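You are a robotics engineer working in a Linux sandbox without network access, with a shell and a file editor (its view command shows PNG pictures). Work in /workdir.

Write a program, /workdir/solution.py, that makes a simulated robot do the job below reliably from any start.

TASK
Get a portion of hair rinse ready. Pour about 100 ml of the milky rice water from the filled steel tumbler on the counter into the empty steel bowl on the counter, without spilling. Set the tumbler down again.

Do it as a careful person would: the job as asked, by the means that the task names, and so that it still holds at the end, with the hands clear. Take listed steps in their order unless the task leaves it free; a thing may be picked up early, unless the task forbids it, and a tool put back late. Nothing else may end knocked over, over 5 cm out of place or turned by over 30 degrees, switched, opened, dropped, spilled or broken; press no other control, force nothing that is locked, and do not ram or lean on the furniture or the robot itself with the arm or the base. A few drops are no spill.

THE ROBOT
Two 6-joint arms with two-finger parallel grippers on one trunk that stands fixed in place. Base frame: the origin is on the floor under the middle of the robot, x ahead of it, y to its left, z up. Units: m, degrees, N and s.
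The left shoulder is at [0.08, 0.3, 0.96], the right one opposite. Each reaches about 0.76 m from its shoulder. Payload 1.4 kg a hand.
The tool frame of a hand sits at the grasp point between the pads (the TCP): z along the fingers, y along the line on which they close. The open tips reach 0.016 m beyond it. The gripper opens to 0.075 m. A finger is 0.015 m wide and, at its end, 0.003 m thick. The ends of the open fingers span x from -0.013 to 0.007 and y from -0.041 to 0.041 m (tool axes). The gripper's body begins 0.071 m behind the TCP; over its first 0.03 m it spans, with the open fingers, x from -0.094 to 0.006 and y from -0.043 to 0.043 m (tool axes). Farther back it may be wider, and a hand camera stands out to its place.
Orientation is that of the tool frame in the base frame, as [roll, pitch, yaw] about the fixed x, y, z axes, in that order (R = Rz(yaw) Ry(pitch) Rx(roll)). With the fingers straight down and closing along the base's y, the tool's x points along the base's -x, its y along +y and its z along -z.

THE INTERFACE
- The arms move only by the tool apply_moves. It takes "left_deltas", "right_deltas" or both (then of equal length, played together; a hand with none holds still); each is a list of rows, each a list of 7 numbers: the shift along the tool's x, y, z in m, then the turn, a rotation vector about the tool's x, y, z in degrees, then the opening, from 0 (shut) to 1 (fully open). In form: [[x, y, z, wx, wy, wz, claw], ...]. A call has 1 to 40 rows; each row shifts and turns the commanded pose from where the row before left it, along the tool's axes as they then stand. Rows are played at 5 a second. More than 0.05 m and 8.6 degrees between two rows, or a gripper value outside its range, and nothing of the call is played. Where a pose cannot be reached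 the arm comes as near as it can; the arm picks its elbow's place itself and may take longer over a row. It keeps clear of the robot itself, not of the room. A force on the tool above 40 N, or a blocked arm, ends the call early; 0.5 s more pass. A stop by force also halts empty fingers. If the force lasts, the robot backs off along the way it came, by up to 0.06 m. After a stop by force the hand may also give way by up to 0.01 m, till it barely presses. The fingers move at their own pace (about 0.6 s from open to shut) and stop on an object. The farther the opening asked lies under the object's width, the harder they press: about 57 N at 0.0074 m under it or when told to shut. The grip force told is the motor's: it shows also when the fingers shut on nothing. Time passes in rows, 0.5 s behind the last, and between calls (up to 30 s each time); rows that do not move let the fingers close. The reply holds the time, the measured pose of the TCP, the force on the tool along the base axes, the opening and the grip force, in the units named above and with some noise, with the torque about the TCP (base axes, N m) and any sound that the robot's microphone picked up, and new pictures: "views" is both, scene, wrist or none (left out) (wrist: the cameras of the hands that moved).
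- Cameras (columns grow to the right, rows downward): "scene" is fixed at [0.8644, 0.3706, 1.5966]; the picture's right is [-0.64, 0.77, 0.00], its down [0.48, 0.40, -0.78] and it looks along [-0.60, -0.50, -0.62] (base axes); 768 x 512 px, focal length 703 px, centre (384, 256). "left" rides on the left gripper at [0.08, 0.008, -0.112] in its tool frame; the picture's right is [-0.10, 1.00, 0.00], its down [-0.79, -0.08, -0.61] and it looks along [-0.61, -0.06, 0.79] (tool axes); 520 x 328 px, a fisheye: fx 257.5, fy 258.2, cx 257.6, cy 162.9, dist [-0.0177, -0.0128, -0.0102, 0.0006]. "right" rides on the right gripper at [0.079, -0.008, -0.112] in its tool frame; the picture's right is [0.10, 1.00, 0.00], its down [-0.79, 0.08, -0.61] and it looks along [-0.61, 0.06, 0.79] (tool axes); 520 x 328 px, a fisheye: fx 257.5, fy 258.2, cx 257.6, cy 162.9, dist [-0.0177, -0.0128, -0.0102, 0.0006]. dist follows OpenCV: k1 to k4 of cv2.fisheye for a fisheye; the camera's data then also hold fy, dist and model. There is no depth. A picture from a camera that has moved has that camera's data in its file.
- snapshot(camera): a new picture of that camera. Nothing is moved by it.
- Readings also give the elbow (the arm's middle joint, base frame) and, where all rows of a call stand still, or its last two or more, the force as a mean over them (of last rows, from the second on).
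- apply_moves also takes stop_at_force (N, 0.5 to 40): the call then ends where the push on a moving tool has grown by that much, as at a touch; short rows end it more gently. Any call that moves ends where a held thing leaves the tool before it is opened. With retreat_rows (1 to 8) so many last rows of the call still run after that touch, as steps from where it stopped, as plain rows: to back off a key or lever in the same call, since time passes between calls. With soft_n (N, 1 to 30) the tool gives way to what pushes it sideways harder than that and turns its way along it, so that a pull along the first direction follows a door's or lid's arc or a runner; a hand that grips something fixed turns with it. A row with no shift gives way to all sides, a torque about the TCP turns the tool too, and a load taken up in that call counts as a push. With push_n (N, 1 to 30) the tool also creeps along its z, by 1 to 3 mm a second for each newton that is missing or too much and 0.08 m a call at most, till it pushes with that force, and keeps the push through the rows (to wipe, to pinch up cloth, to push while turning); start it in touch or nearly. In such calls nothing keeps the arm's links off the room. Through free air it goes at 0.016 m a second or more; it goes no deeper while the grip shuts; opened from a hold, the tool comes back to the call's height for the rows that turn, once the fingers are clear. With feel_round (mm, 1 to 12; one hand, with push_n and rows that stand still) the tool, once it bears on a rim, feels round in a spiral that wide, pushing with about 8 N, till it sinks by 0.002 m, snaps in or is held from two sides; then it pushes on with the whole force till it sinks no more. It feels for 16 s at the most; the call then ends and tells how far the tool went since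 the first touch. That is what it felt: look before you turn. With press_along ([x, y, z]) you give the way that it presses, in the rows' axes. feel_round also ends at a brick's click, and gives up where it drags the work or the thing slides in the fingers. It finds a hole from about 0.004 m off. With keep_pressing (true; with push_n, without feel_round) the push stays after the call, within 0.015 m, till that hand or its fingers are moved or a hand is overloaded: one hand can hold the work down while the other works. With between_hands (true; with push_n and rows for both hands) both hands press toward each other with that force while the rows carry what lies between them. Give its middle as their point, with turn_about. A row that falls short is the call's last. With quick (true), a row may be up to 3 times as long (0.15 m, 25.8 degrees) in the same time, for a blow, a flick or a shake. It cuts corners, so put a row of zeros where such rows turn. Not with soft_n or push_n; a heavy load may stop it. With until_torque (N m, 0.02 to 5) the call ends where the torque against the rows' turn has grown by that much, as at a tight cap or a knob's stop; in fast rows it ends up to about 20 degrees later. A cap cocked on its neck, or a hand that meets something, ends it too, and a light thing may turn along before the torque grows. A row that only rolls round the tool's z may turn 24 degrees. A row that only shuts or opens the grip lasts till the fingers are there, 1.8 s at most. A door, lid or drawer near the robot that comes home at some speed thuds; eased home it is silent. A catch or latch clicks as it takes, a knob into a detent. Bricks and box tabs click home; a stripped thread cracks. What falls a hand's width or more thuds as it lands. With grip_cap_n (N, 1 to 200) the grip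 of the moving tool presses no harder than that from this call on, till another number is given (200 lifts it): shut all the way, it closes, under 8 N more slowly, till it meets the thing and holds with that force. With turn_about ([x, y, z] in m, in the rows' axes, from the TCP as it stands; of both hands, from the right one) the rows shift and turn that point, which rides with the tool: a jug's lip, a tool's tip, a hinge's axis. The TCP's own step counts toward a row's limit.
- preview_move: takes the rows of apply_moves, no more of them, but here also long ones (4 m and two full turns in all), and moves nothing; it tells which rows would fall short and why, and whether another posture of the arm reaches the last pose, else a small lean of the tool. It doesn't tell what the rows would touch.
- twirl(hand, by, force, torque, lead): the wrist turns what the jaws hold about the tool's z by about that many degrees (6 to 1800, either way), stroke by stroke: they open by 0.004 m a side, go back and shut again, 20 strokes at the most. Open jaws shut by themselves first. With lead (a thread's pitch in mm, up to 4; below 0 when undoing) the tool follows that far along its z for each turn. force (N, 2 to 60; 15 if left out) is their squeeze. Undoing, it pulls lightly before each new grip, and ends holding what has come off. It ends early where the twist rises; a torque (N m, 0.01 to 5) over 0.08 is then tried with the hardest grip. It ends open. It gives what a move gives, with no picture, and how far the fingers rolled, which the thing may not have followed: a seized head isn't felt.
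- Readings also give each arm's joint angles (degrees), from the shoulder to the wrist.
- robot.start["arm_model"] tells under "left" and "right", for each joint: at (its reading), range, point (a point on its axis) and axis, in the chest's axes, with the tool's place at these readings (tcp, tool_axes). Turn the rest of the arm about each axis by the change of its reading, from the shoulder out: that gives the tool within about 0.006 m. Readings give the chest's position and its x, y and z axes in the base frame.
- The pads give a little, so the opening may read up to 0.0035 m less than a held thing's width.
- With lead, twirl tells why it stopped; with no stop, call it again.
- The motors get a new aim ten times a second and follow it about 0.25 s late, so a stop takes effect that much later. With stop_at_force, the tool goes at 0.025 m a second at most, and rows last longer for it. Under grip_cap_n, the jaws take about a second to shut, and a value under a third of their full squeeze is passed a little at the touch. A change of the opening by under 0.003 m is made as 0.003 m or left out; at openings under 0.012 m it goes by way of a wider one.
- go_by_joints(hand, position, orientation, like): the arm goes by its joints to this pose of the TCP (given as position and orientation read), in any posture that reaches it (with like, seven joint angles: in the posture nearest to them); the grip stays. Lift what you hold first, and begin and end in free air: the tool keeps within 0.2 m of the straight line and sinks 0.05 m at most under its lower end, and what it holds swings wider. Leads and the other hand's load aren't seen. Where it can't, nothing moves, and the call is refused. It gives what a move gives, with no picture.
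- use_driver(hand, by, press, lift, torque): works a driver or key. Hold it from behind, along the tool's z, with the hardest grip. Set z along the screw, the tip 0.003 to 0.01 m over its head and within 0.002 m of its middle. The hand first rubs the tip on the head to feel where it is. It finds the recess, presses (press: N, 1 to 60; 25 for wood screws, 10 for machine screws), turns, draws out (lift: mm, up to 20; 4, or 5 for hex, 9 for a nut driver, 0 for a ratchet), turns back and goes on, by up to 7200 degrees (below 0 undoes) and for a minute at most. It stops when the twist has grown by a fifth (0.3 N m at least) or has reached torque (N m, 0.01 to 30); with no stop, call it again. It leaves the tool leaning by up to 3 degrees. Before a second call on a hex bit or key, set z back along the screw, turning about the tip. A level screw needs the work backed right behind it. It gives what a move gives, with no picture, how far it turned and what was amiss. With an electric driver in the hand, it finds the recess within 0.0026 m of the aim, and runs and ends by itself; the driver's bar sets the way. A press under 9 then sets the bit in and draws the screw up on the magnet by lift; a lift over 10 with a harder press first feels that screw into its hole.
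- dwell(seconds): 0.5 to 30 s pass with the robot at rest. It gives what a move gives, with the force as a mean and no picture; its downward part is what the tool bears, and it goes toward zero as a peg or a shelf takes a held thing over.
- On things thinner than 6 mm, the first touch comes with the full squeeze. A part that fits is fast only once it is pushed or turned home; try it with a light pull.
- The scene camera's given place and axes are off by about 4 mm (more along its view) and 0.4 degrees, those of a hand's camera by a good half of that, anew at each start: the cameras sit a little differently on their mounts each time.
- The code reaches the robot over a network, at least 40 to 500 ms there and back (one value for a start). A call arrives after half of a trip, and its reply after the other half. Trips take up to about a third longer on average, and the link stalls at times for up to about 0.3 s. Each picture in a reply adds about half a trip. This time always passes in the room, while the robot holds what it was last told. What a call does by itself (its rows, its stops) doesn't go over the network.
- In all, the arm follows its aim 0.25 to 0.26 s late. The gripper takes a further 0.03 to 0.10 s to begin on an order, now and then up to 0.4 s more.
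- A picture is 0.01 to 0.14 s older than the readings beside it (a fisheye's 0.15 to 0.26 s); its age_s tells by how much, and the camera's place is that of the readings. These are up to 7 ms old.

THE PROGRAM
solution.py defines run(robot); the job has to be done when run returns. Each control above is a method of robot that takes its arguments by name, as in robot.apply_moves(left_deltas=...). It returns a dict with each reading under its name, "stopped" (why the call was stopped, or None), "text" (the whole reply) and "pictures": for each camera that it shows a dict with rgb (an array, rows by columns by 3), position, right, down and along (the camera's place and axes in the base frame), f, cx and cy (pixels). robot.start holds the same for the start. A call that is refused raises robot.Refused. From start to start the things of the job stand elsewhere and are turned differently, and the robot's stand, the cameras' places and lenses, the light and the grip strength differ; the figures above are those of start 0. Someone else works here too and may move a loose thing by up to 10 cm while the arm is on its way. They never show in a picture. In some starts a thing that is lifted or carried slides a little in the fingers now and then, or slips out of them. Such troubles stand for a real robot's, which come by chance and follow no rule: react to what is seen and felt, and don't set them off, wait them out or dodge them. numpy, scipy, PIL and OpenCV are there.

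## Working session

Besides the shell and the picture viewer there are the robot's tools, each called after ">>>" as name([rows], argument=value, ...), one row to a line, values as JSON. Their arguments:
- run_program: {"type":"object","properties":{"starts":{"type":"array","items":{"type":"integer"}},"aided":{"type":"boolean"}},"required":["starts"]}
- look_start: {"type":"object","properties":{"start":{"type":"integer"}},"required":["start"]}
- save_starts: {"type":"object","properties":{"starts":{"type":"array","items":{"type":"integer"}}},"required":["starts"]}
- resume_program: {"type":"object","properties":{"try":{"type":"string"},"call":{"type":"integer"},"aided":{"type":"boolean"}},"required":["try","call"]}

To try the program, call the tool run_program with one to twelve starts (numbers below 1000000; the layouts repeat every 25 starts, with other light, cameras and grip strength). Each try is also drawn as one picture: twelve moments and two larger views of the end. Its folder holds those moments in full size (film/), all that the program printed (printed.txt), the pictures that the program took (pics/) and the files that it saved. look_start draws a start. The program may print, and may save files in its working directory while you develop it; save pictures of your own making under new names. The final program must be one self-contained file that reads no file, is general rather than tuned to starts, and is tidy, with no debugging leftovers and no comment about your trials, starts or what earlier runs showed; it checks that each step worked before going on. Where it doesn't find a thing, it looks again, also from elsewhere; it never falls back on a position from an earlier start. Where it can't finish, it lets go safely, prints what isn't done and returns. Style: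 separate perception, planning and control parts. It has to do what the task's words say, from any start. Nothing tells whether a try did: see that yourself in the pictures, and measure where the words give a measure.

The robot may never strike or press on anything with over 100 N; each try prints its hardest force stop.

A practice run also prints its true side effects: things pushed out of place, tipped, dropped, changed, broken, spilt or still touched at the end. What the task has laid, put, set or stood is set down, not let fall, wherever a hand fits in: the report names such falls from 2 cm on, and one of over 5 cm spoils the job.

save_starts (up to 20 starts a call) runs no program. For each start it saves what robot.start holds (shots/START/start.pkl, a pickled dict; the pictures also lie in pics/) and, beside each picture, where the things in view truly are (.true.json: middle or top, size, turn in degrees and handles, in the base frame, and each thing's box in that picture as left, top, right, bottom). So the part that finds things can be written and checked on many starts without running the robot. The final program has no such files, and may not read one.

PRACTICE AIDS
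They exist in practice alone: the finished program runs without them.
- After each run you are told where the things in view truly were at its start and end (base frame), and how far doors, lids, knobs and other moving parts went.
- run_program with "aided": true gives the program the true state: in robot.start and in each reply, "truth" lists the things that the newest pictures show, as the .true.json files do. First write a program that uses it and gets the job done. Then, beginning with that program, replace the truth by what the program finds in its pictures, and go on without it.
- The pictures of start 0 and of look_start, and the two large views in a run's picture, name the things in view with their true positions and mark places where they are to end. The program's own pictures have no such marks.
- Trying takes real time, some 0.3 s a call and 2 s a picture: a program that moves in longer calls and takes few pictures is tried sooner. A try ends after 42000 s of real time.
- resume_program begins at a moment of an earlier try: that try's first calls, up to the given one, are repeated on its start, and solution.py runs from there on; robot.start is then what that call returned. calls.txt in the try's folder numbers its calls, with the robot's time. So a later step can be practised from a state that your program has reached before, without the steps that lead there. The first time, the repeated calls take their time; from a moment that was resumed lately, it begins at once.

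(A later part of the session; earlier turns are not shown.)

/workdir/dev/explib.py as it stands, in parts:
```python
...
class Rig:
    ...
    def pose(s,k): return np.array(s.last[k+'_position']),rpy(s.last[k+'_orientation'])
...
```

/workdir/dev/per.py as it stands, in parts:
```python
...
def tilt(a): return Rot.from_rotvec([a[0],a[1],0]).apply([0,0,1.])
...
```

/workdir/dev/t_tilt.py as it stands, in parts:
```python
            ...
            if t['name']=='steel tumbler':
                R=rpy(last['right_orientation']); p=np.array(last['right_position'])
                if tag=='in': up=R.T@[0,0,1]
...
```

```bash
mkdir -p /workdir/src; cd /workdir; cat > src/a_models.py <<'E'
"""Pour about 100 ml of rice water from the steel tumbler into the steel bowl.

The vessels are found by their rims. The liquid line inside the tumbler tells how much it
holds, and its shape tells how far it has to be tilted to give up the portion. When it stands
on the counter again the line is read once more, and a short portion is topped up.

Units are metres, degrees, seconds and millilitres.
"""
from dataclasses import dataclass
from itertools import product

import cv2
import numpy as np
from scipy import ndimage
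from scipy.optimize import least_squares
from scipy.spatial.transform import Rotation

# ======================================================================================
# Geometry and models
# ======================================================================================

PORTION = 100.0
COUNTER_HEIGHT = 0.88
UP = np.array([0.0, 0.0, 1.0])


class Trouble(Exception):
    """A step did not work."""


def unit(vector):
    return vector / (np.linalg.norm(vector, axis=-1, keepdims=True) + 1e-12)


def turn(axis, angle):
    """Rotation matrices about an axis, for one angle or an array of them."""
    return Rotation.from_rotvec(np.radians(angle)[..., None] * unit(np.asarray(axis, float))).as_matrix()


def align(source, target):
    """The smallest rotation that takes one direction to another."""
    return turn(np.cross(source, target), angle_between(source, target))


def angle_between(a, b):
    return np.degrees(np.arctan2(np.linalg.norm(np.cross(a, b)), np.dot(a, b)))


def direction(heading):
    return np.array([np.cos(np.radians(heading)), np.sin(np.radians(heading)), 0.0])


def heading_of(vector):
    return np.degrees(np.arctan2(vector[1], vector[0]))


def spacing(a, b):
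    """Horizontal distance."""
    return np.linalg.norm((a - b)[..., :2], axis=-1)


def circle(centre, radius, normal=UP, count=120):
    first = unit(np.cross([0.0, 1.0, 0.0], normal))
    angles = np.linspace(0, 2 * np.pi, count, endpoint=False)[:, None]
    return centre + radius * (np.cos(angles) * first + np.sin(angles) * np.cross(normal, first))


@dataclass(frozen=True)
class Pose:
    position: np.ndarray
    axes: np.ndarray

    def carry(self, points):
        """From this frame to the base frame."""
        return self.position + points @ self.axes.T

    def local(self, points):
        """From the base frame to this frame."""
        return (points - self.position) @ self.axes

    def shifted(self, offset):
        return Pose(self.position + offset, self.axes)

    def toward(self, other, share):
        swing = Rotation.from_matrix(self.axes.T @ other.axes).as_rotvec()
        return Pose(self.position + share * (other.position - self.position),
                    self.axes @ Rotation.from_rotvec(share * swing).as_matrix())

    def gap(self, other):
        """Distance and angle to another pose."""
        return (np.linalg.norm(other.position - self.position),
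                np.degrees(Rotation.from_matrix(self.axes.T @ other.axes).magnitude()))


@dataclass(frozen=True)
class Rim:
    """The mouth of a vessel: its centre and the direction in which it opens."""
    centre: np.ndarray
    normal: np.ndarray


@dataclass(frozen=True)
class Vessel:
    name: str
    radius: float
    height: float

    @property
    def top(self):
        return COUNTER_HEIGHT + self.height


TUMBLER = Vessel("tumbler", 0.036, 0.095)
BOWL = Vessel("bowl", 0.0678, 0.053)
TAPER = 0.094
SHEET = 0.0006
LIP_RADIUS = 0.0352


def outer_radius(depth):
    """Of the tumbler's wall, so far under its rim."""
    return 0.0253 + TAPER * (TUMBLER.height - depth)


def inner_radius(depth):
    return outer_radius(depth) - SHEET


SLICE = 0.00025
DEPTHS = np.arange(SLICE / 2, TUMBLER.height - 0.001, SLICE)


def volume_under(depth):
    """What the upright tumbler holds when the liquid stands so far under its rim."""
    return 1e6 * SLICE * np.sum(np.pi * inner_radius(DEPTHS[DEPTHS > depth]) ** 2)


def volume_kept(tilt):
    """What the tumbler can hold at this tilt."""
    radius = inner_radius(DEPTHS)
    shore = np.clip((LIP_RADIUS - DEPTHS / np.tan(np.radians(tilt))) / radius, -1, 1)
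    return 1e6 * SLICE * np.sum(radius ** 2 * (np.arccos(shore) - shore * np.sqrt(1 - shore ** 2)))


def tilt_keeping(volume):
    tilts = np.arange(90.0, 4.0, -1.0)
    return float(np.interp(volume, [volume_kept(tilt) for tilt in tilts], tilts))


def tumbler_points(mouth):
    depths = np.linspace(0, TUMBLER.height, 13)
    return np.vstack([circle(mouth.centre - depth * mouth.normal,
                             outer_radius(depth) if depth else TUMBLER.radius, mouth.normal, 16)
                      for depth in depths])


def finger_points(opening, side):
    """Corners of a finger in the tool frame."""
    corners = np.array([[0.007, 0.0, 0.016], [-0.013, 0.0, 0.016], [0.007, 0.003, 0.016],
                        [-0.013, 0.003, 0.016], [0.013, 0.0, -0.03], [0.012, 0.015, -0.03],
                        [0.01, 0.02, -0.05], [0.006, 0.0, -0.071], [0.006, 0.025, -0.071],
                        [-0.06, 0.0, -0.071], [-0.06, 0.015, -0.071]])
    return (corners + [0, opening / 2, 0]) * [1, side, 1]


def hand_points(opening=0.075):
    """Corners of the fingers, the gripper's body, the camera and the wrist in the tool frame."""
    body = list(product((0.006, -0.044, -0.094), (-0.043, 0.043), (-0.071, -0.101)))
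    camera = list(product((0.09,), (-0.018, 0.018), (-0.1, -0.125)))
    wrist = list(product((-0.004, -0.084), (-0.035, 0.035), (-0.2,)))
    return np.vstack([finger_points(opening, 1), finger_points(opening, -1), body, camera, wrist])


E
cat > src/b_perception.py <<'E'
# ======================================================================================
# Perception
# ======================================================================================

class View:
    """A picture with its camera model."""

    def __init__(self, picture):
        grey = cv2.cvtColor(np.asarray(picture["rgb"]), cv2.COLOR_RGB2GRAY)
        self.grey = grey.astype(np.float32)
        self.shade = np.log(self.grey + 20)
        self.eye = np.array(picture["position"], float)
        axes = np.column_stack([picture["right"], picture["down"], picture["along"]])
        self.axes = Rotation.from_matrix(axes).as_matrix()
        self.focal = np.array([picture["f"], picture.get("fy", picture["f"])])
        self.middle = np.array([picture["cx"], picture["cy"]]) - 0.5
        self.fisheye = picture.get("dist")
        self.clear = np.zeros(grey.shape, np.uint8)
        self.clear[3:-3, 3:-3] = 1
        if self.fisheye is not None:
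            rows, columns = np.indices(grey.shape)
            self.clear[np.hypot(columns - self.middle[0], rows - self.middle[1]) > 0.97 * self.focal[0]] = 0

    def project(self, points):
        local = (points - self.eye) @ self.axes
        if self.fisheye is None:
            return local[..., :2] / np.maximum(local[..., 2:], 1e-3) * self.focal + self.middle
        aside = np.maximum(np.hypot(local[..., 0], local[..., 1]), 1e-9)
        angle = np.minimum(np.arctan2(aside, local[..., 2]), 1.3)
        bent = angle * np.polyval([*self.fisheye[::-1], 1.0], angle ** 2)
        return local[..., :2] * (bent / aside)[..., None] * self.focal + self.middle

    def hide(self, points):
        """Leave out the part of the picture that these points span."""
        hull = cv2.convexHull(np.clip(self.project(points), -2000, 2000).astype(np.int32))
        cv2.fillConvexPoly(self.clear, hull, 0)
        cv2.polylines(self.clear, [hull], True, 0, 7)

    def hide_hand(self, tool, opening):
        for side in (-1, 1):
            self.hide(tool.carry(finger_points(opening, side)))
        body = product((0.006, -0.094), np.linspace(-0.05, 0.05, 5), (-0.071, -0.1))
        self.hide(tool.carry(np.array(list(body))))

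    def shows(self, pixels):
        return sample(self.clear, pixels, order=0) > 0


def sample(image, pixels, order=1):
    return ndimage.map_coordinates(image, [pixels[..., 1], pixels[..., 0]], order=order, mode="nearest")


def curve_normals(pixels):
    tangents = unit(np.gradient(pixels, axis=-2))
    return np.stack([tangents[..., 1], -tangents[..., 0]], -1)


def find_edges(view, pixels, normals, reach, either_sign=False):
    """Near each pixel, the step from bright to dark along its normal; and whether there is one."""
    offsets = np.arange(-reach - 1, reach + 1.01, 0.25)
    tangents = np.stack([-normals[:, 1], normals[:, 0]], 1)
    lines = pixels[:, None] + normals[:, None] * offsets[:, None]
    profile = np.mean([sample(view.grey, lines + tangents[:, None] * aside) for aside in (-1, 0, 1)], 0)
    fall = -4 * ndimage.gaussian_filter1d(profile, 2, axis=1, order=1)
    if either_sign:
        fall = np.abs(fall)
    contrast = fall / (ndimage.gaussian_filter1d(profile, 4, axis=1) + 30)
    best = 4 + np.argmax((contrast * np.exp(-0.5 * (offsets / reach) ** 2))[:, 4:-4], 1)
    each = np.arange(len(pixels))
    for _ in range(3):
        best = best + (fall[each, best + 1] > fall[each, best]) - (fall[each, best - 1] > fall[each, best])
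    before, peak, after = (fall[each, best + step] for step in (-1, 0, 1))
    fine = np.clip(0.5 * (before - after) / np.minimum(before - 2 * peak + after, -1e-6), -1, 1)
    edges = pixels + normals * (offsets[best] + 0.25 * fine)[:, None]
    return edges, (contrast[each, best] > 0.04) & view.shows(edges)


def nudged(rim, change):
    """A rim shifted by the first three numbers and tipped by the last two."""
    first = unit(np.cross([0.0, 1.0, 0.0], rim.normal))
    return Rim(rim.centre + change[:3],
               unit(rim.normal + change[3] * first + change[4] * np.cross(rim.normal, first)))


def ring_peaks(view, vessel, near, span, normal, step=0.0015):
    """Places in a plane where a bright disc as wide as the vessel's mouth shows, with scores."""
    plane = Pose(near, align(UP, normal))
    ticks = np.arange(-span - vessel.radius, span + vessel.radius, step)
    grid = np.stack([*np.meshgrid(ticks, ticks, indexing="ij"), np.zeros((len(ticks),) * 2)], -1)
    pixels = view.project(plane.carry(grid)).astype(np.float32)
    flat = cv2.remap(view.shade, pixels, None, cv2.INTER_LINEAR, borderMode=cv2.BORDER_REPLICATE)
    slopes = np.array(np.gradient(cv2.GaussianBlur(flat, (0, 0), 0.8)))
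    slopes *= cv2.remap(view.clear, pixels, None, cv2.INTER_NEAREST) / (np.hypot(*slopes) + 0.03)
    size = int(vessel.radius / step) + 4
    spokes = np.mgrid[-size:size + 1, -size:size + 1]
    length = np.hypot(*spokes) + 1e-9
    band = np.exp(-0.5 * ((length - vessel.radius / step - 0.6) / 0.7) ** 2)
    score = -sum(cv2.filter2D(slope, -1, (band / band.sum() * spoke / length).astype(np.float32),
                              borderType=cv2.BORDER_CONSTANT) for slope, spoke in zip(slopes, spokes))
    tops = (score == ndimage.maximum_filter(score, 15)) & (score > 0.1) & (np.abs(grid).max(-1) <= span)
    return list(zip(score[tops], plane.carry(grid[tops])))


def fit_rim(view, vessel, guess, tip_freedom):
    """Fit the vessel's rim to the edges near a guess.

    Gives the rim and, for points all round it, which are in sight and which lie on an edge.
    """
    def drawn(change):
        rim = nudged(guess, change)
        return view.project(circle(rim.centre, vessel.radius, rim.normal))

    change = np.zeros(5)
    for reach in (6, 4, 2.5, 1.5, 1.5):
        pixels = drawn(change)
        normals = curve_normals(pixels)
        normals *= np.sign(np.sum(normals * (pixels - pixels.mean(0))))
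        edges, found = find_edges(view, pixels, normals, reach)

        def misfit(trial):
            off = np.sum((drawn(trial) - edges) * normals, 1)[found]
            return np.r_[off, trial[:3] * 5, np.degrees(trial[3:]) * 0.3 / tip_freedom]

        change = least_squares(misfit, change, loss="cauchy", f_scale=reach / 4,
                               x_scale=[0.001] * 3 + [0.01] * 2, max_nfev=15).x
    pixels = drawn(change)
    on_edge = found & (np.abs(np.sum((pixels - edges) * normals, 1)) < 0.7)
    return nudged(guess, change), view.shows(pixels), on_edge


def find_rims(view, vessel, near, span, normal=UP, rise=0.018, tip=0.0, tip_freedom=6.0):
    """Rims of the vessel's size within span of a place, the best first.

    The place may be off by rise along the normal, and the normal by tip.
    """
    across = np.cross(near - view.eye, normal)
    peaks = []
    for lift in np.arange(-rise, rise + 1e-6, 0.006 if view.fisheye is not None else 0.018):
        for lean in np.arange(-tip, tip + 1e-6, 3.0):
            tipped = turn(across, lean) @ normal
            peaks += [(score, Rim(centre, tipped))
                      for score, centre in ring_peaks(view, vessel, near + lift * normal, span, tipped)]
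    tried, rims = [], []
    for _, guess in sorted(peaks, key=lambda peak: -peak[0]):
        pixel = view.project(guess.centre)
        if any(np.linalg.norm(pixel - other) < 4 for other in tried):
            continue
        tried.append(pixel)
        rim, in_sight, on_edge = fit_rim(view, vessel, guess, tip_freedom)
        if (on_edge.mean() > 0.3 and on_edge.sum() > 0.55 * in_sight.sum()
                and abs((rim.centre - near) @ normal) < rise + 0.02
                and angle_between(rim.normal, normal) < tip + 5):
            rims.append((on_edge.mean(), rim))
        if len(tried) == 5:
            break
    return [rim for _, rim in sorted(rims, key=lambda entry: -entry[0])]


def lies_within(view, tumbler, bowl):
    """Whether a supposed tumbler rim is only a ring on the inside of the bowl."""
    mouth = view.project(circle(bowl.centre, BOWL.radius + 0.004, bowl.normal)).astype(np.float32)
    ring = view.project(circle(tumbler.centre, TUMBLER.radius, tumbler.normal, 20))
    return np.mean([cv2.pointPolygonTest(mouth, tuple(pixel), False) > 0 for pixel in ring]) > 0.7


def liquid_line_evidence(view, rim):
    """For each of DEPTHS, how sharp a level line runs along the tumbler's far wall there."""
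    to_eye = view.eye - rim.centre
    away = -unit(to_eye - (to_eye @ rim.normal) * rim.normal)
    spokes = turn(rim.normal, np.linspace(-50, 50, 60)) @ away
    wall = (rim.centre - DEPTHS[:, None, None] * rim.normal + inner_radius(DEPTHS)[:, None, None] * spokes)
    sight = view.eye - wall
    exits = wall + sight * (DEPTHS[:, None] / (sight @ rim.normal))[..., None]
    pixels = view.project(wall)
    seen = (np.linalg.norm(exits - rim.centre, axis=-1) < TUMBLER.radius - 0.0035) & view.shows(pixels)
    shade = ndimage.uniform_filter1d(sample(view.shade, pixels), 9, axis=1)
    slope = ndimage.gaussian_filter1d(shade, 2, axis=0, order=1)
    sharp = np.abs(slope - ndimage.gaussian_filter1d(slope, 10, axis=0))
    evidence = np.sum(np.sqrt(sharp / SLICE * 0.001) * seen, 1) / np.maximum(seen.sum(1), 25)
    return np.where(DEPTHS > 0.012, evidence, 0.0)


def tumbler_outline(eye, centre, normal):
    """The curves that bound the tumbler for an eye under its rim: both sides, foot and rim.

    centre and normal may be stacks of poses.
    """
    centre, normal = centre[..., None, :], normal[..., None, :]
    height = np.sum((eye - centre) * normal, -1, keepdims=True)
    level = eye - centre - height * normal
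    front = unit(level)
    aside = np.cross(normal, front)
    depths = np.linspace(0.01, TUMBLER.height - 0.004, 32)[:, None]
    radius = outer_radius(depths)
    cosine = (radius + TAPER * (height + depths)) / np.linalg.norm(level, axis=-1, keepdims=True)
    curves = [centre - depths * normal + radius * (cosine * front + side * np.sqrt(1 - cosine ** 2) * aside)
              for side in (-1, 1)]
    angles = np.radians(np.linspace(-55, 55, 32))[:, None]
    arc = np.cos(angles) * front + np.sin(angles) * aside
    curves.append(centre - TUMBLER.height * normal + (outer_radius(TUMBLER.height) - 0.001) * arc)
    curves.append(centre + TUMBLER.radius * arc)
    return np.stack(curves, -3)


def outline_score(view, centre, normal):
    """How well the tumbler's outline lies on unbroken edges, from 0 to 1."""
    pixels = view.project(tumbler_outline(view.eye, centre, normal))
    normals = curve_normals(pixels)
    shown = view.shows(pixels)
    step = (sample(view.shade, pixels + normals) - sample(view.shade, pixels - normals)) * shown
    runs = np.abs(np.tanh(step / 0.12).reshape(*step.shape[:-1], 8, 4).sum(-1))
    return runs.sum((-1, -2)) / np.maximum(shown.sum((-1, -2)), 48)


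def fit_tumbler(view, guess, shift, tip, seed=0):
    """The tumbler's pose from its outline, within shift and tip of a guess, and the fit's score."""
    random = np.random.default_rng(seed)
    middle = guess.centre - guess.normal * TUMBLER.height / 2
    frame = align(UP, guess.normal)
    spread = np.array([shift] * 3 + [np.radians(tip)] * 2) / 2
    changes = random.normal(size=(1500, 5)) * spread
    for stage in range(9):
        normals = unit(np.c_[changes[:, 3:], np.ones(len(changes))]) @ frame.T
        centres = middle + changes[:, :3] + normals * TUMBLER.height / 2
        scores = outline_score(view, centres, normals)
        order = np.argsort(0.004 * np.sum((changes / spread) ** 2, 1) - scores)
        elite = changes[order[:30]]
        jitter = random.normal(size=(450, 5)) * spread * 0.3 * 0.65 ** stage
        changes = np.vstack([elite, np.repeat(elite, 15, 0) + jitter])
    return Rim(centres[order[0]], normals[order[0]]), scores[order[0]]


E
cat > dev/lib.py <<'E'
import sys,pickle,glob,time,json
_src=''.join(open(f).read() for f in sorted(glob.glob('/workdir/src/[a-e]_*.py')))
exec(compile(_src,'sol','exec'))
np.set_printoptions(precision=4,suppress=True,linewidth=200)
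def truth(rep,name): return [t for t in rep['truth'] if name in t['name']][0]
def toolpose(rep,k): return Pose(np.array(rep[k+'_position']),Rotation.from_euler('xyz',rep[k+'_orientation'],degrees=True).as_matrix())
def draw(rgb,groups,k=2):
    im=cv2.resize(np.asarray(rgb),None,fx=k,fy=k,interpolation=cv2.INTER_CUBIC)
    for px,col in groups:
        for u in np.reshape(px,(-1,2)): cv2.circle(im,tuple(((u+.5)*k-.5).round().astype(int).tolist()),1,col,-1)
    return im
def tile(ims,cols,out='/workdir/dev/v.png'):
    ims=list(ims)
    while len(ims)%cols: ims.append(np.zeros_like(ims[0]))
    cv2.imwrite(out,np.vstack([np.hstack(ims[i:i+cols]) for i in range(0,len(ims),cols)])[...,::-1])
E
cat > dev/t_hold.py <<'E'
from lib import *
ims=[]
for run in ('005_start0','005_start20','005_start3'):
    log=pickle.load(open(f'/workdir/runs/{run}/log.pkl','rb')); last={}; print(run)
    for tag,rep,cmd in log:
        last={**last,**rep}
        if 'right' not in rep.get('pictures',{}): continue
        v=View(rep['pictures']['right']); tool=toolpose(last,'right'); v.hide_hand(tool,last['right_width'])
        if tag in('lookT','look2'):
            t=time.time(); r=find_rims(v,TUMBLER,np.r_[truth(rep,'tumbler')['centre'][:2],.975],.12,tip=6)[0]
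            Q=align(r.normal,UP); T=tool.position+Q@(r.centre-tool.position); print(' ',tag,T,round(time.time()-t,2))
        if tag in('pre2','in'):
            mouth=Rim(tool.local(tool.position+Q.T@(T-tool.position)),tool.axes.T@Q.T@UP)
        if tag in('pre2','in','close','lift','t25','tilt52','tilt60','tilt67','tilt50','down'):
            t=time.time(); r,sc=fit_tumbler(v,Rim(tool.carry(mouth.centre),tool.axes@mouth.normal),.012,6)
            m=Rim(tool.local(r.centre),tool.axes.T@r.normal)
            mid=lambda m:(m.centre-m.normal*.045)*1000
            ang=lambda m:np.degrees([np.arctan2(-m.normal[2],-m.normal[0]),np.arcsin(m.normal[1])]).round(1)
            s=f'  {tag:7s} guess {mid(mouth).round(1)} {ang(mouth)} fit {mid(m).round(1)} {ang(m)} {sc:.2f} {time.time()-t:.2f}s'
            g=[(v.project(tumbler_outline(v.eye,r.centre,r.normal))[:,::2],(255,0,0))]
            if tag[0]=='t':
                v.hide(tumbler_points(r)); Bt=np.r_[truth(rep,'bowl')['centre'][:2],.933]; t=time.time()
                b=find_rims(v,BOWL,tool.position+Q.T@(Bt-tool.position),.12,Q.T@UP,tip=3)
                if b:
                    b=b[0]; Qb=align(b.normal,UP); g.append((v.project(circle(b.centre,BOWL.radius,b.normal,60)),(0,255,0)))
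                    s+=f' | bowl {((tool.position+Qb@(b.centre-tool.position)-Bt)*1000).round(0)} Q {Rotation.from_matrix(Qb).as_rotvec(degrees=True).round(1)[:2]} tilt {angle_between(b.normal,r.normal):.1f} true {truth(rep,"tumbler")["tilt"]} {time.time()-t:.1f}s'
            print(s)
            if tag in('pre2','close','t25','tilt67'):
                rgb=np.array(rep['pictures']['right']['rgb']); rgb[v.clear==0,2]=np.minimum(rgb[v.clear==0,2].astype(int)+60,255); ims.append(draw(rgb,g)[:560,330:850])
tile(ims,4)
E
cd dev; python3 t_hold.py
```

```text
005_start0
  lookT [ 0.4674 -0.1446  0.9792] 0.59
  look2 [ 0.4666 -0.1482  0.9826] 0.63
  pre2    guess [-21.   -0.8  59.1] [27.7 -0.1] fit [-21.6   0.5  57.4] [28.2 -0. ] 0.81 0.15s
  in      guess [-11.    0.8   5. ] [28.6 -0. ] fit [-14.2   4.4   5.2] [29.6  1. ] 0.90 0.14s
  close   guess [-11.    0.8   5. ] [28.6 -0. ] fit [-11.8   0.4   0.3] [28.9  1.6] 0.93 0.14s
  lift    guess [-11.    0.8   5. ] [28.6 -0. ] fit [-13.2   1.6   0.1] [30.1 -0. ] 0.89 0.14s
  t25     guess [-11.    0.8   5. ] [28.6 -0. ] fit [-12.5   2.    1.6] [30.4  0.8] 0.93 0.14s | bowl [-1.  5.  8.] Q [-1.5  1.6] tilt 24.7 true 25 0.6s
  tilt52  guess [-11.    0.8   5. ] [28.6 -0. ] fit [-13.1   0.8   6.9] [26.4 -1.6] 0.97 0.14s | bowl [-4.  4. 11.] Q [-2.2  3.5] tilt 52.3 true 53 0.5s
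  tilt60  guess [-11.    0.8   5. ] [28.6 -0. ] fit [-13.    1.1   5.7] [25.3  0.5] 0.96 0.14s | bowl [-5.  4. 12.] Q [-2.  4.] tilt 62.4 true 61 0.5s
  tilt67  guess [-11.    0.8   5. ] [28.6 -0. ] fit [-14.1   0.7   6.9] [28.2  0.4] 0.96 0.14s | bowl [-6.  5. 10.] Q [-1.8  3.2] tilt 68.2 true 68 0.6s
  tilt50  guess [-11.    0.8   5. ] [28.6 -0. ] fit [-14.4  -0.2   6.6] [28.5 -1.2] 0.98 0.14s | bowl [-3.  1. 13.] Q [-2.4  4. ] tilt 50.6 true 52 0.6s
  down    guess [-11.    0.8   5. ] [28.6 -0. ] fit [-12.4   1.2   2.2] [29.3 -0. ] 0.94 0.13s
005_start20
  lookT [ 0.4664 -0.1302  0.9674] 0.64
  look2 [ 0.3797 -0.0353  0.9689] 0.62
  pre2    guess [ -4.7 119.9  15. ] [27.3 -0.7] fit [-18.9 123.3  22. ] [26.8  2.2] 0.75 0.14s
  in      guess [  5.7 119.6 -36.5] [28.3 -0.5] fit [  1.  121.5 -42.9] [26.4  0.7] 0.63 0.15s
  close   guess [  5.7 119.6 -36.5] [28.3 -0.5] fit [  1.3 114.7 -46.5] [27.1 -2.2] 0.62 0.14s
  lift    guess [  5.7 119.6 -36.5] [28.3 -0.5] fit [ -3.9 118.2 -41.8] [31.8  3.6] 0.69 0.14s
  t25     guess [  5.7 119.6 -36.5] [28.3 -0.5] fit [ -8.9 113.1 -36. ] [29.  -0.5] 0.41 0.15s
  tilt52  guess [  5.7 119.6 -36.5] [28.3 -0.5] fit [ 12.9 116.1 -35.6] [30.5  3. ] 0.38 0.14s
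  tilt60  guess [  5.7 119.6 -36.5] [28.3 -0.5] fit [  9.7 110.  -33.3] [25.   0.1] 0.39 0.16s
  tilt67  guess [  5.7 119.6 -36.5] [28.3 -0.5] fit [ -7.3 110.9 -41.1] [28.2 -4.4] 0.41 0.15s
  tilt50  guess [  5.7 119.6 -36.5] [28.3 -0.5] fit [ 13.8 119.9 -39.4] [32.8 -0.3] 0.38 0.14s
  down    guess [  5.7 119.6 -36.5] [28.3 -0.5] fit [ -7.8 104.9 -24.6] [27.7 -1.1] 0.70 0.13s
005_start3
  lookT [ 0.4263 -0.1876  0.9713] 0.6
  look2 [ 0.3395 -0.0663  0.9776] 0.57
  pre2    guess [ -4.6 140.1  11.1] [27.2 -0.8] fit [-11.6 131.8   0.4] [27.8  0.4] 0.68 0.13s
  in      guess [  2.4 139.1 -43.5] [28.6 -1.1] fit [ -3.3 121.8 -42.7] [29.3 -1.3] 0.66 0.15s
  close   guess [  2.4 139.1 -43.5] [28.6 -1.1] fit [ -4.2 123.9 -40.8] [29.1 -0.6] 0.65 0.17s
  lift    guess [  2.4 139.1 -43.5] [28.6 -1.1] fit [  5.  138.5 -45.5] [29.4  0.9] 0.62 0.15s
  t25     guess [  2.4 139.1 -43.5] [28.6 -1.1] fit [ -2.6 145.4 -61.2] [33.3 -0.2] 0.36 0.14s | bowl [ 2.  3. -1.] Q [-1.2  0.3] tilt 23.7 true 26 0.6s
  tilt52  guess [  2.4 139.1 -43.5] [28.6 -1.1] fit [ -7.8 132.6 -52.5] [30.1  3.2] 0.46 0.13s | bowl [  7.  15. -16.] Q [ 2.9 -5.2] tilt 56.5 true 54 0.7s
  tilt60  guess [  2.4 139.1 -43.5] [28.6 -1.1] fit [ -2.8 121.4 -43.4] [26.  -0.7] 0.58 0.13s
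  tilt67  guess [  2.4 139.1 -43.5] [28.6 -1.1] fit [ -4.6 125.2 -44.8] [26.3 -1.2] 0.56 0.14s
  tilt50  guess [  2.4 139.1 -43.5] [28.6 -1.1] fit [ -5.5 120.7 -44.5] [29.3  0.3] 0.52 0.13s
  down    guess [  2.4 139.1 -43.5] [28.6 -1.1] fit [  1.1 133.4 -50.3] [27.8  0.2] 0.60 0.14s
```

View /workdir/dev/v.png

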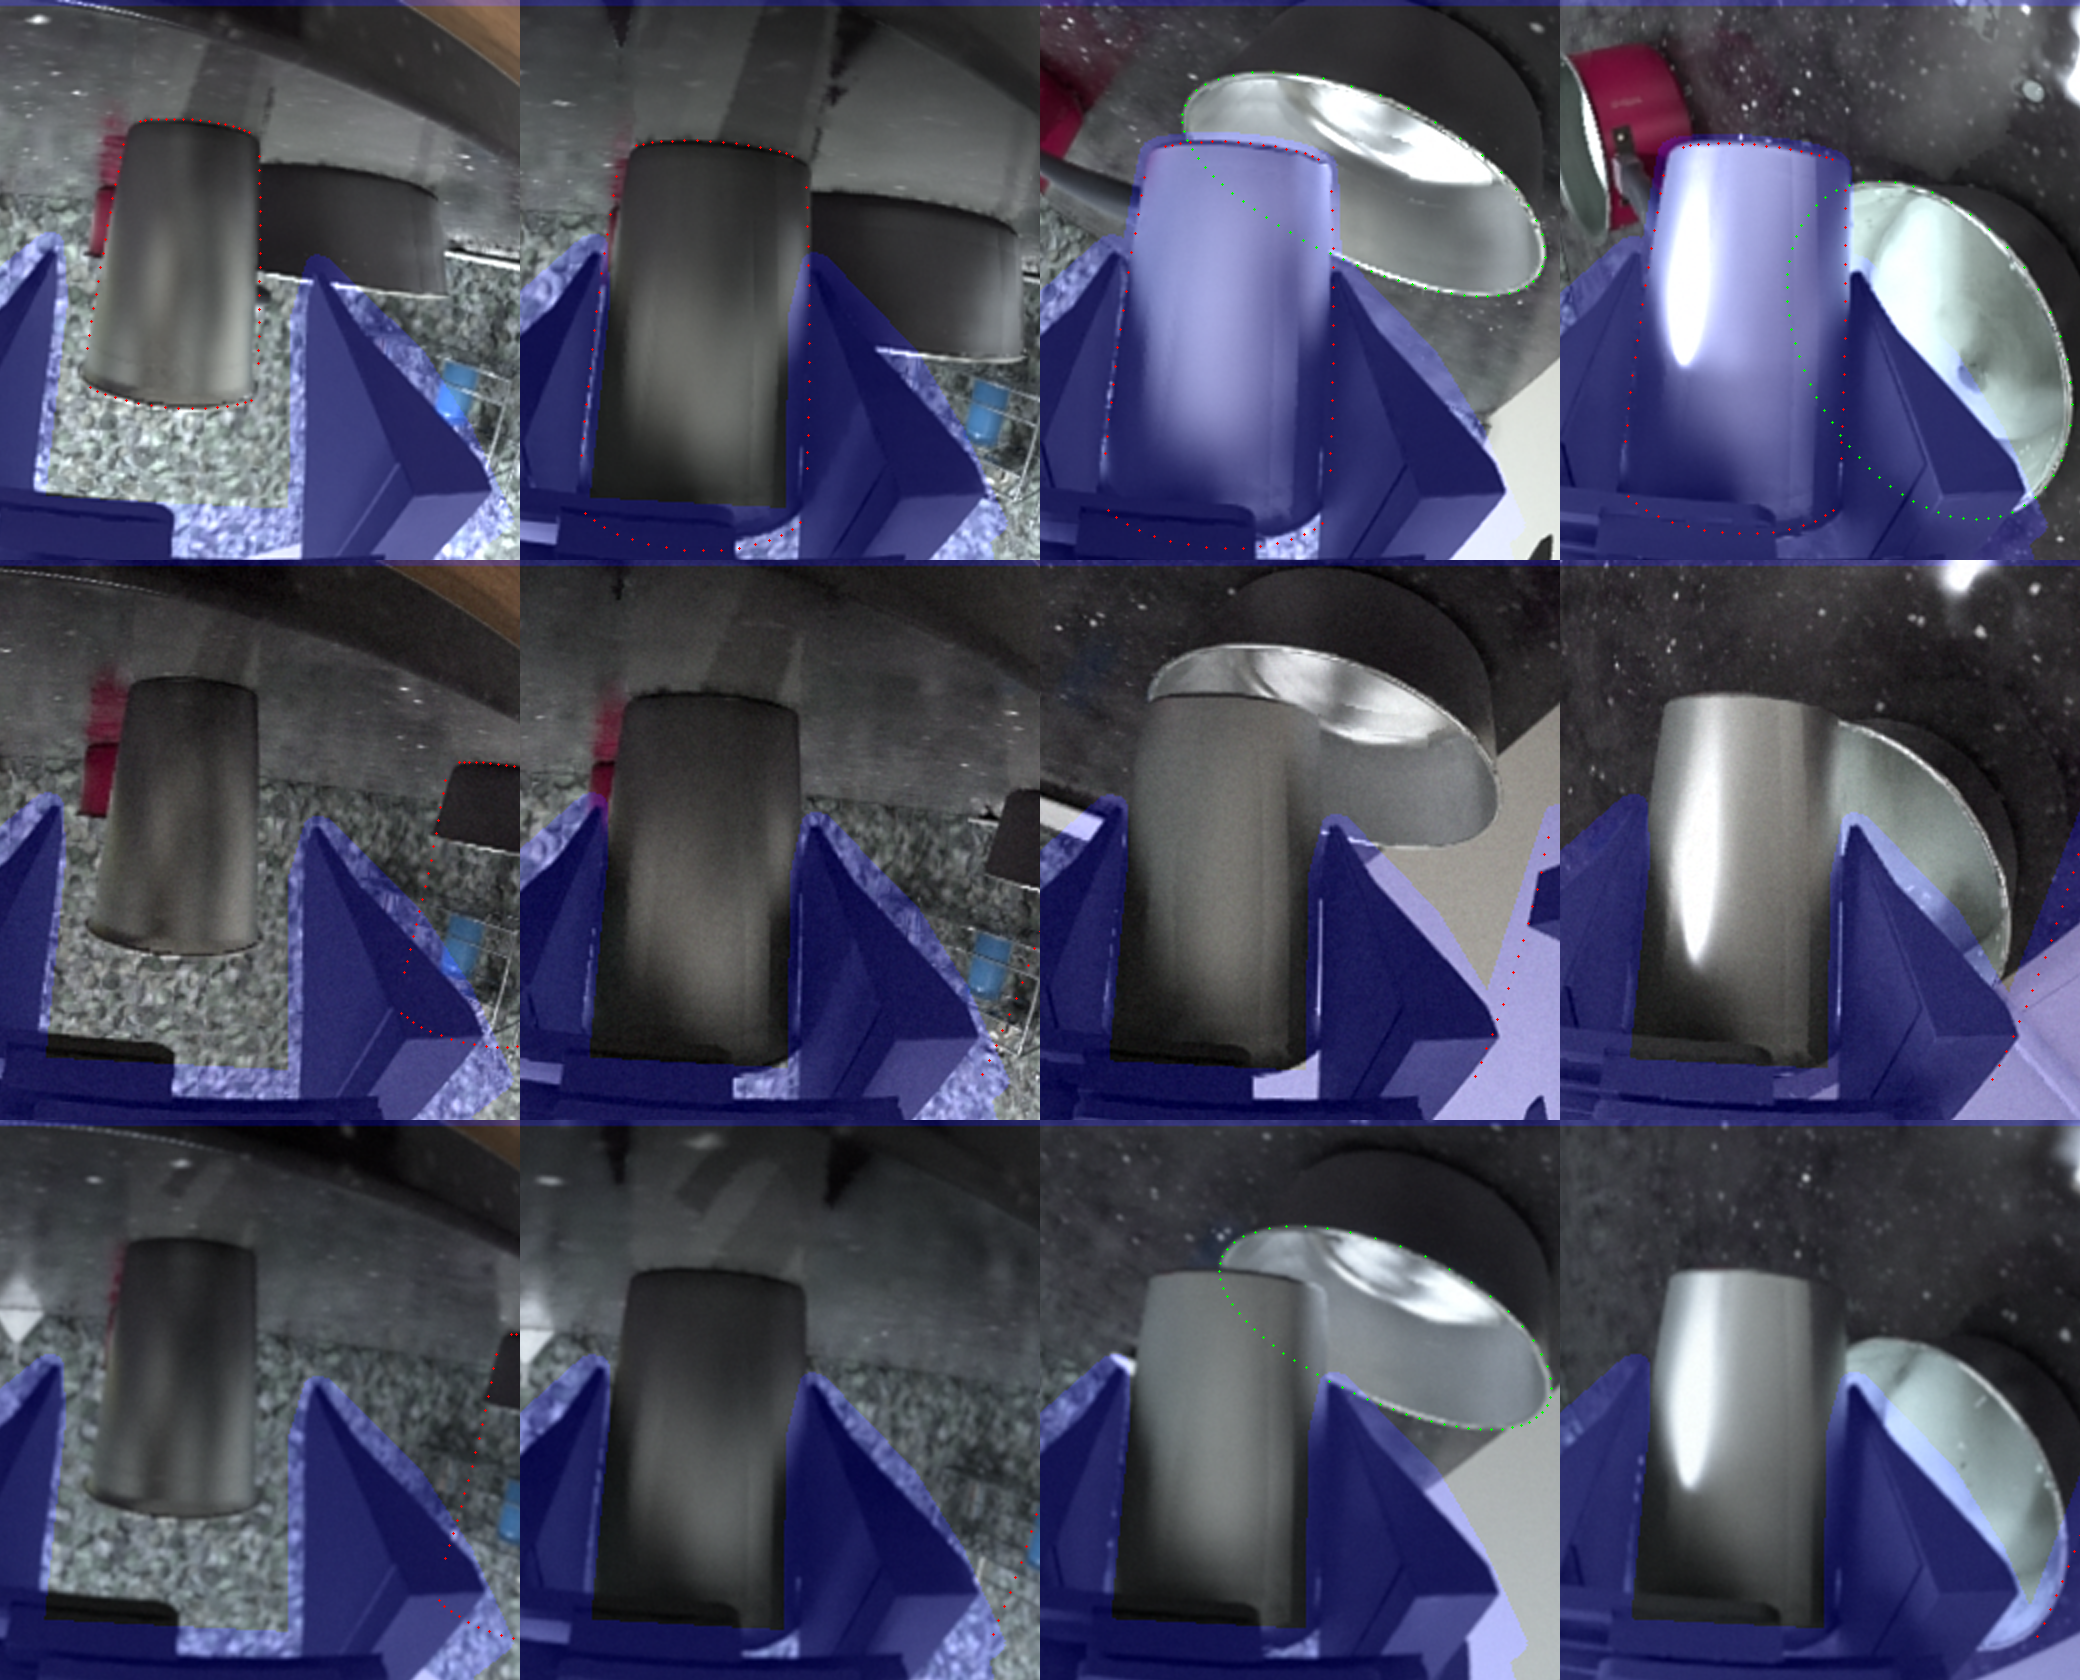

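```bash
cd /workdir; python3 - <<'E'
s=open('src/b_perception.py').read()
a=s.index('def outline_score'); b=s.index('def fit_tumbler')
s=s[:a]+'''def outline_score(view, centre, normal):
    """How well the tumbler's outline parts a smooth inside from its background, from 0 to 1."""
    pixels = view.project(tumbler_outline(view.eye, centre, normal))
    outward = curve_normals(pixels)
    outward *= np.sign(np.sum(outward * (pixels - pixels.mean((-2, -3), keepdims=True)), -1, keepdims=True))
    step = sample(view.shade, pixels + outward) - sample(view.shade, pixels - outward)
    inside = sample(view.soft, pixels - 3 * outward)
    rough = ndimage.uniform_filter1d(np.abs(inside - ndimage.uniform_filter1d(inside, 5)), 7)
    edge = np.tanh(np.abs(ndimage.uniform_filter1d(step, 3)) / 0.12) / (1 + (rough / 0.03) ** 2)
    shown = view.shows(pixels)
    return np.sum(edge * shown, (-1, -2)) / np.maximum(shown.sum((-1, -2)), 48)


'''+s[b:]
s=s.replace("        self.eye = np.array(picture","        self.soft = cv2.GaussianBlur(self.shade, (0, 0), 1.0)\n        self.eye = np.array(picture")
open('src/b_perception.py','w').write(s)
s=open('dev/t_hold.py').read()
s=s.replace(".975],.12,tip=6)",".975],.03,tip=6)")
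s=s.replace("            print(s)\n","""            if tag=='pre2': s+=' neg '+str([round(float(fit_tumbler(v,Rim(r.centre+d*direction(a),r.normal),.012,6)[1]),2) for d in(.03,.06,.1) for a in(20,110,200,290)])
            print(s)
""")
open('dev/t_hold.py','w').write(s)
E
cd dev; python3 t_hold.py
```

```text
005_start0
  lookT [ 0.4674 -0.1446  0.9792] 0.4
  look2 [ 0.4666 -0.1482  0.9826] 0.48
  pre2    guess [-21.   -0.8  59.1] [27.7 -0.1] fit [-22.6   0.2  60. ] [26.  -1.1] 0.78 0.21s neg [0.63, 0.49, 0.44, 0.44, 0.56, 0.53, 0.46, 0.3, 0.55, 0.51, 0.32, 0.28]
  in      guess [-11.    0.8   5. ] [28.6 -0. ] fit [-13.8   4.2   4.1] [28.5  0. ] 0.77 0.19s
  close   guess [-11.    0.8   5. ] [28.6 -0. ] fit [-12.8   1.1   2.3] [29.4 -0.3] 0.77 0.20s
  lift    guess [-11.    0.8   5. ] [28.6 -0. ] fit [-13.3   2.4   4.6] [26.8  1.9] 0.66 0.20s
  t25     guess [-11.    0.8   5. ] [28.6 -0. ] fit [-13.2   1.1   0.7] [30.4 -0.3] 0.83 0.20s | bowl [-1.  5.  8.] Q [-1.5  1.6] tilt 23.8 true 25 0.6s
  tilt52  guess [-11.    0.8   5. ] [28.6 -0. ] fit [-13.6   1.2   6.3] [28.3  0.8] 0.85 0.19s | bowl [-4.  4. 11.] Q [-2.2  3.5] tilt 53.4 true 53 0.5s
  tilt60  guess [-11.    0.8   5. ] [28.6 -0. ] fit [-12.6   0.6   4.6] [27.4 -0.4] 0.84 0.19s | bowl [-5.  4. 12.] Q [-2.  4.] tilt 60.6 true 61 0.5s
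  tilt67  guess [-11.    0.8   5. ] [28.6 -0. ] fit [-13.9   0.1   7.4] [29.4 -0.7] 0.81 0.20s | bowl [-6.  5. 10.] Q [-1.8  3.2] tilt 66.6 true 68 0.6s
  tilt50  guess [-11.    0.8   5. ] [28.6 -0. ] fit [-14.6  -0.8   7.8] [29.2 -1.6] 0.84 0.20s | bowl [-3.  1. 13.] Q [-2.4  4. ] tilt 49.9 true 52 0.6s
  down    guess [-11.    0.8   5. ] [28.6 -0. ] fit [-12.9   1.1   4.4] [27.  -0.5] 0.81 0.20s
005_start20
  lookT [ 0.4664 -0.1302  0.9674] 0.39
  look2 [ 0.4697 -0.127   0.9638] 0.41
  pre2    guess [-20.8   0.   59.3] [27.8  0. ] fit [-22.2   1.9  65.4] [25.6 -0.1] 0.72 0.19s neg [0.57, 0.38, 0.39, 0.4, 0.53, 0.33, 0.34, 0.31, 0.47, 0.32, 0.34, 0.27]
  in      guess [-10.7  -0.2   6.9] [28.8  0.2] fit [-14.3  -0.9  12. ] [26.5  0.5] 0.68 0.20s
  close   guess [-10.7  -0.2   6.9] [28.8  0.2] fit [-14.   -0.4   7.9] [31.9  0.9] 0.76 0.19s
  lift    guess [-10.7  -0.2   6.9] [28.8  0.2] fit [-13.9  -1.1  10.4] [30.6  1.4] 0.64 0.19s
  t25     guess [-10.7  -0.2   6.9] [28.8  0.2] fit [-12.6  -0.5   7.4] [31.6 -0.3] 0.71 0.20s | bowl [ 5. -1. -7.] Q [ 0.3 -1.3] tilt 22.6 true 26 0.6s
  tilt52  guess [-10.7  -0.2   6.9] [28.8  0.2] fit [-13.6  -0.5   8.5] [32.5  1.4] 0.73 0.21s
  tilt60  guess [-10.7  -0.2   6.9] [28.8  0.2] fit [-12.2  -0.2   7.1] [32.   1.2] 0.72 0.20s
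  tilt67  guess [-10.7  -0.2   6.9] [28.8  0.2] fit [-12.7  -1.    7.5] [30.9 -0.6] 0.67 0.20s
  tilt50  guess [-10.7  -0.2   6.9] [28.8  0.2] fit [-12.3  -0.4   6.9] [31.1 -0.1] 0.71 0.19s
  down    guess [-10.7  -0.2   6.9] [28.8  0.2] fit [-13.1  -0.2   4.8] [32.8  0.9] 0.75 0.19s
005_start3
  lookT [ 0.4263 -0.1876  0.9713] 0.35
  look2 [ 0.4288 -0.1854  0.9706] 0.37
  pre2    guess [-19.9  -0.1  59.7] [27.7  0.3] fit [-22.6   1.   65. ] [25.7  0.6] 0.70 0.19s neg [0.55, 0.32, 0.43, 0.43, 0.51, 0.33, 0.4, 0.3, 0.56, 0.28, 0.34, 0.28]
  in      guess [-12.9  -0.7   4.9] [29.1 -0. ] fit [-17.6   0.5  10.9] [28.8 -0.3] 0.78 0.22s
  close   guess [-12.9  -0.7   4.9] [29.1 -0. ] fit [-16.4   1.8   8. ] [29.1  0. ] 0.84 0.18s
  lift    guess [-12.9  -0.7   4.9] [29.1 -0. ] fit [-18.    1.4   9.3] [32.6 -0.9] 0.65 0.19s
  t25     guess [-12.9  -0.7   4.9] [29.1 -0. ] fit [-17.    1.9   7.7] [31.2  1.7] 0.76 0.19s | bowl [ 2.  3. -1.] Q [-1.2  0.3] tilt 26.4 true 26 0.6s
  tilt52  guess [-12.9  -0.7   4.9] [29.1 -0. ] fit [-17.8  -0.1   9.2] [31.8  0.5] 0.75 0.22s | bowl [ 3.  0. -1.] Q [-0.7  1.1] tilt 51.3 true 54 0.5s
  tilt60  guess [-12.9  -0.7   4.9] [29.1 -0. ] fit [-18.5   0.3  10.4] [31.   0.6] 0.73 0.18s | bowl [ 4.  2. -1.] Q [-0.3  0.6] tilt 60.0 true 62 0.5s
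  tilt67  guess [-12.9  -0.7   4.9] [29.1 -0. ] fit [-17.2  -1.    9.9] [30.2 -2.1] 0.69 0.19s | bowl [ 4.  3. -4.] Q [ 0.9 -0.2] tilt 64.5 true 69 0.5s
  tilt50  guess [-12.9  -0.7   4.9] [29.1 -0. ] fit [-19.3  -1.3  11.1] [34.1 -0.3] 0.76 0.19s | bowl [ 5. -1. -1.] Q [-1.2  0.5] tilt 49.4 true 53 0.6s
  down    guess [-12.9  -0.7   4.9] [29.1 -0. ] fit [-16.1   2.    7.4] [27.6  0.7] 0.80 0.19s
```

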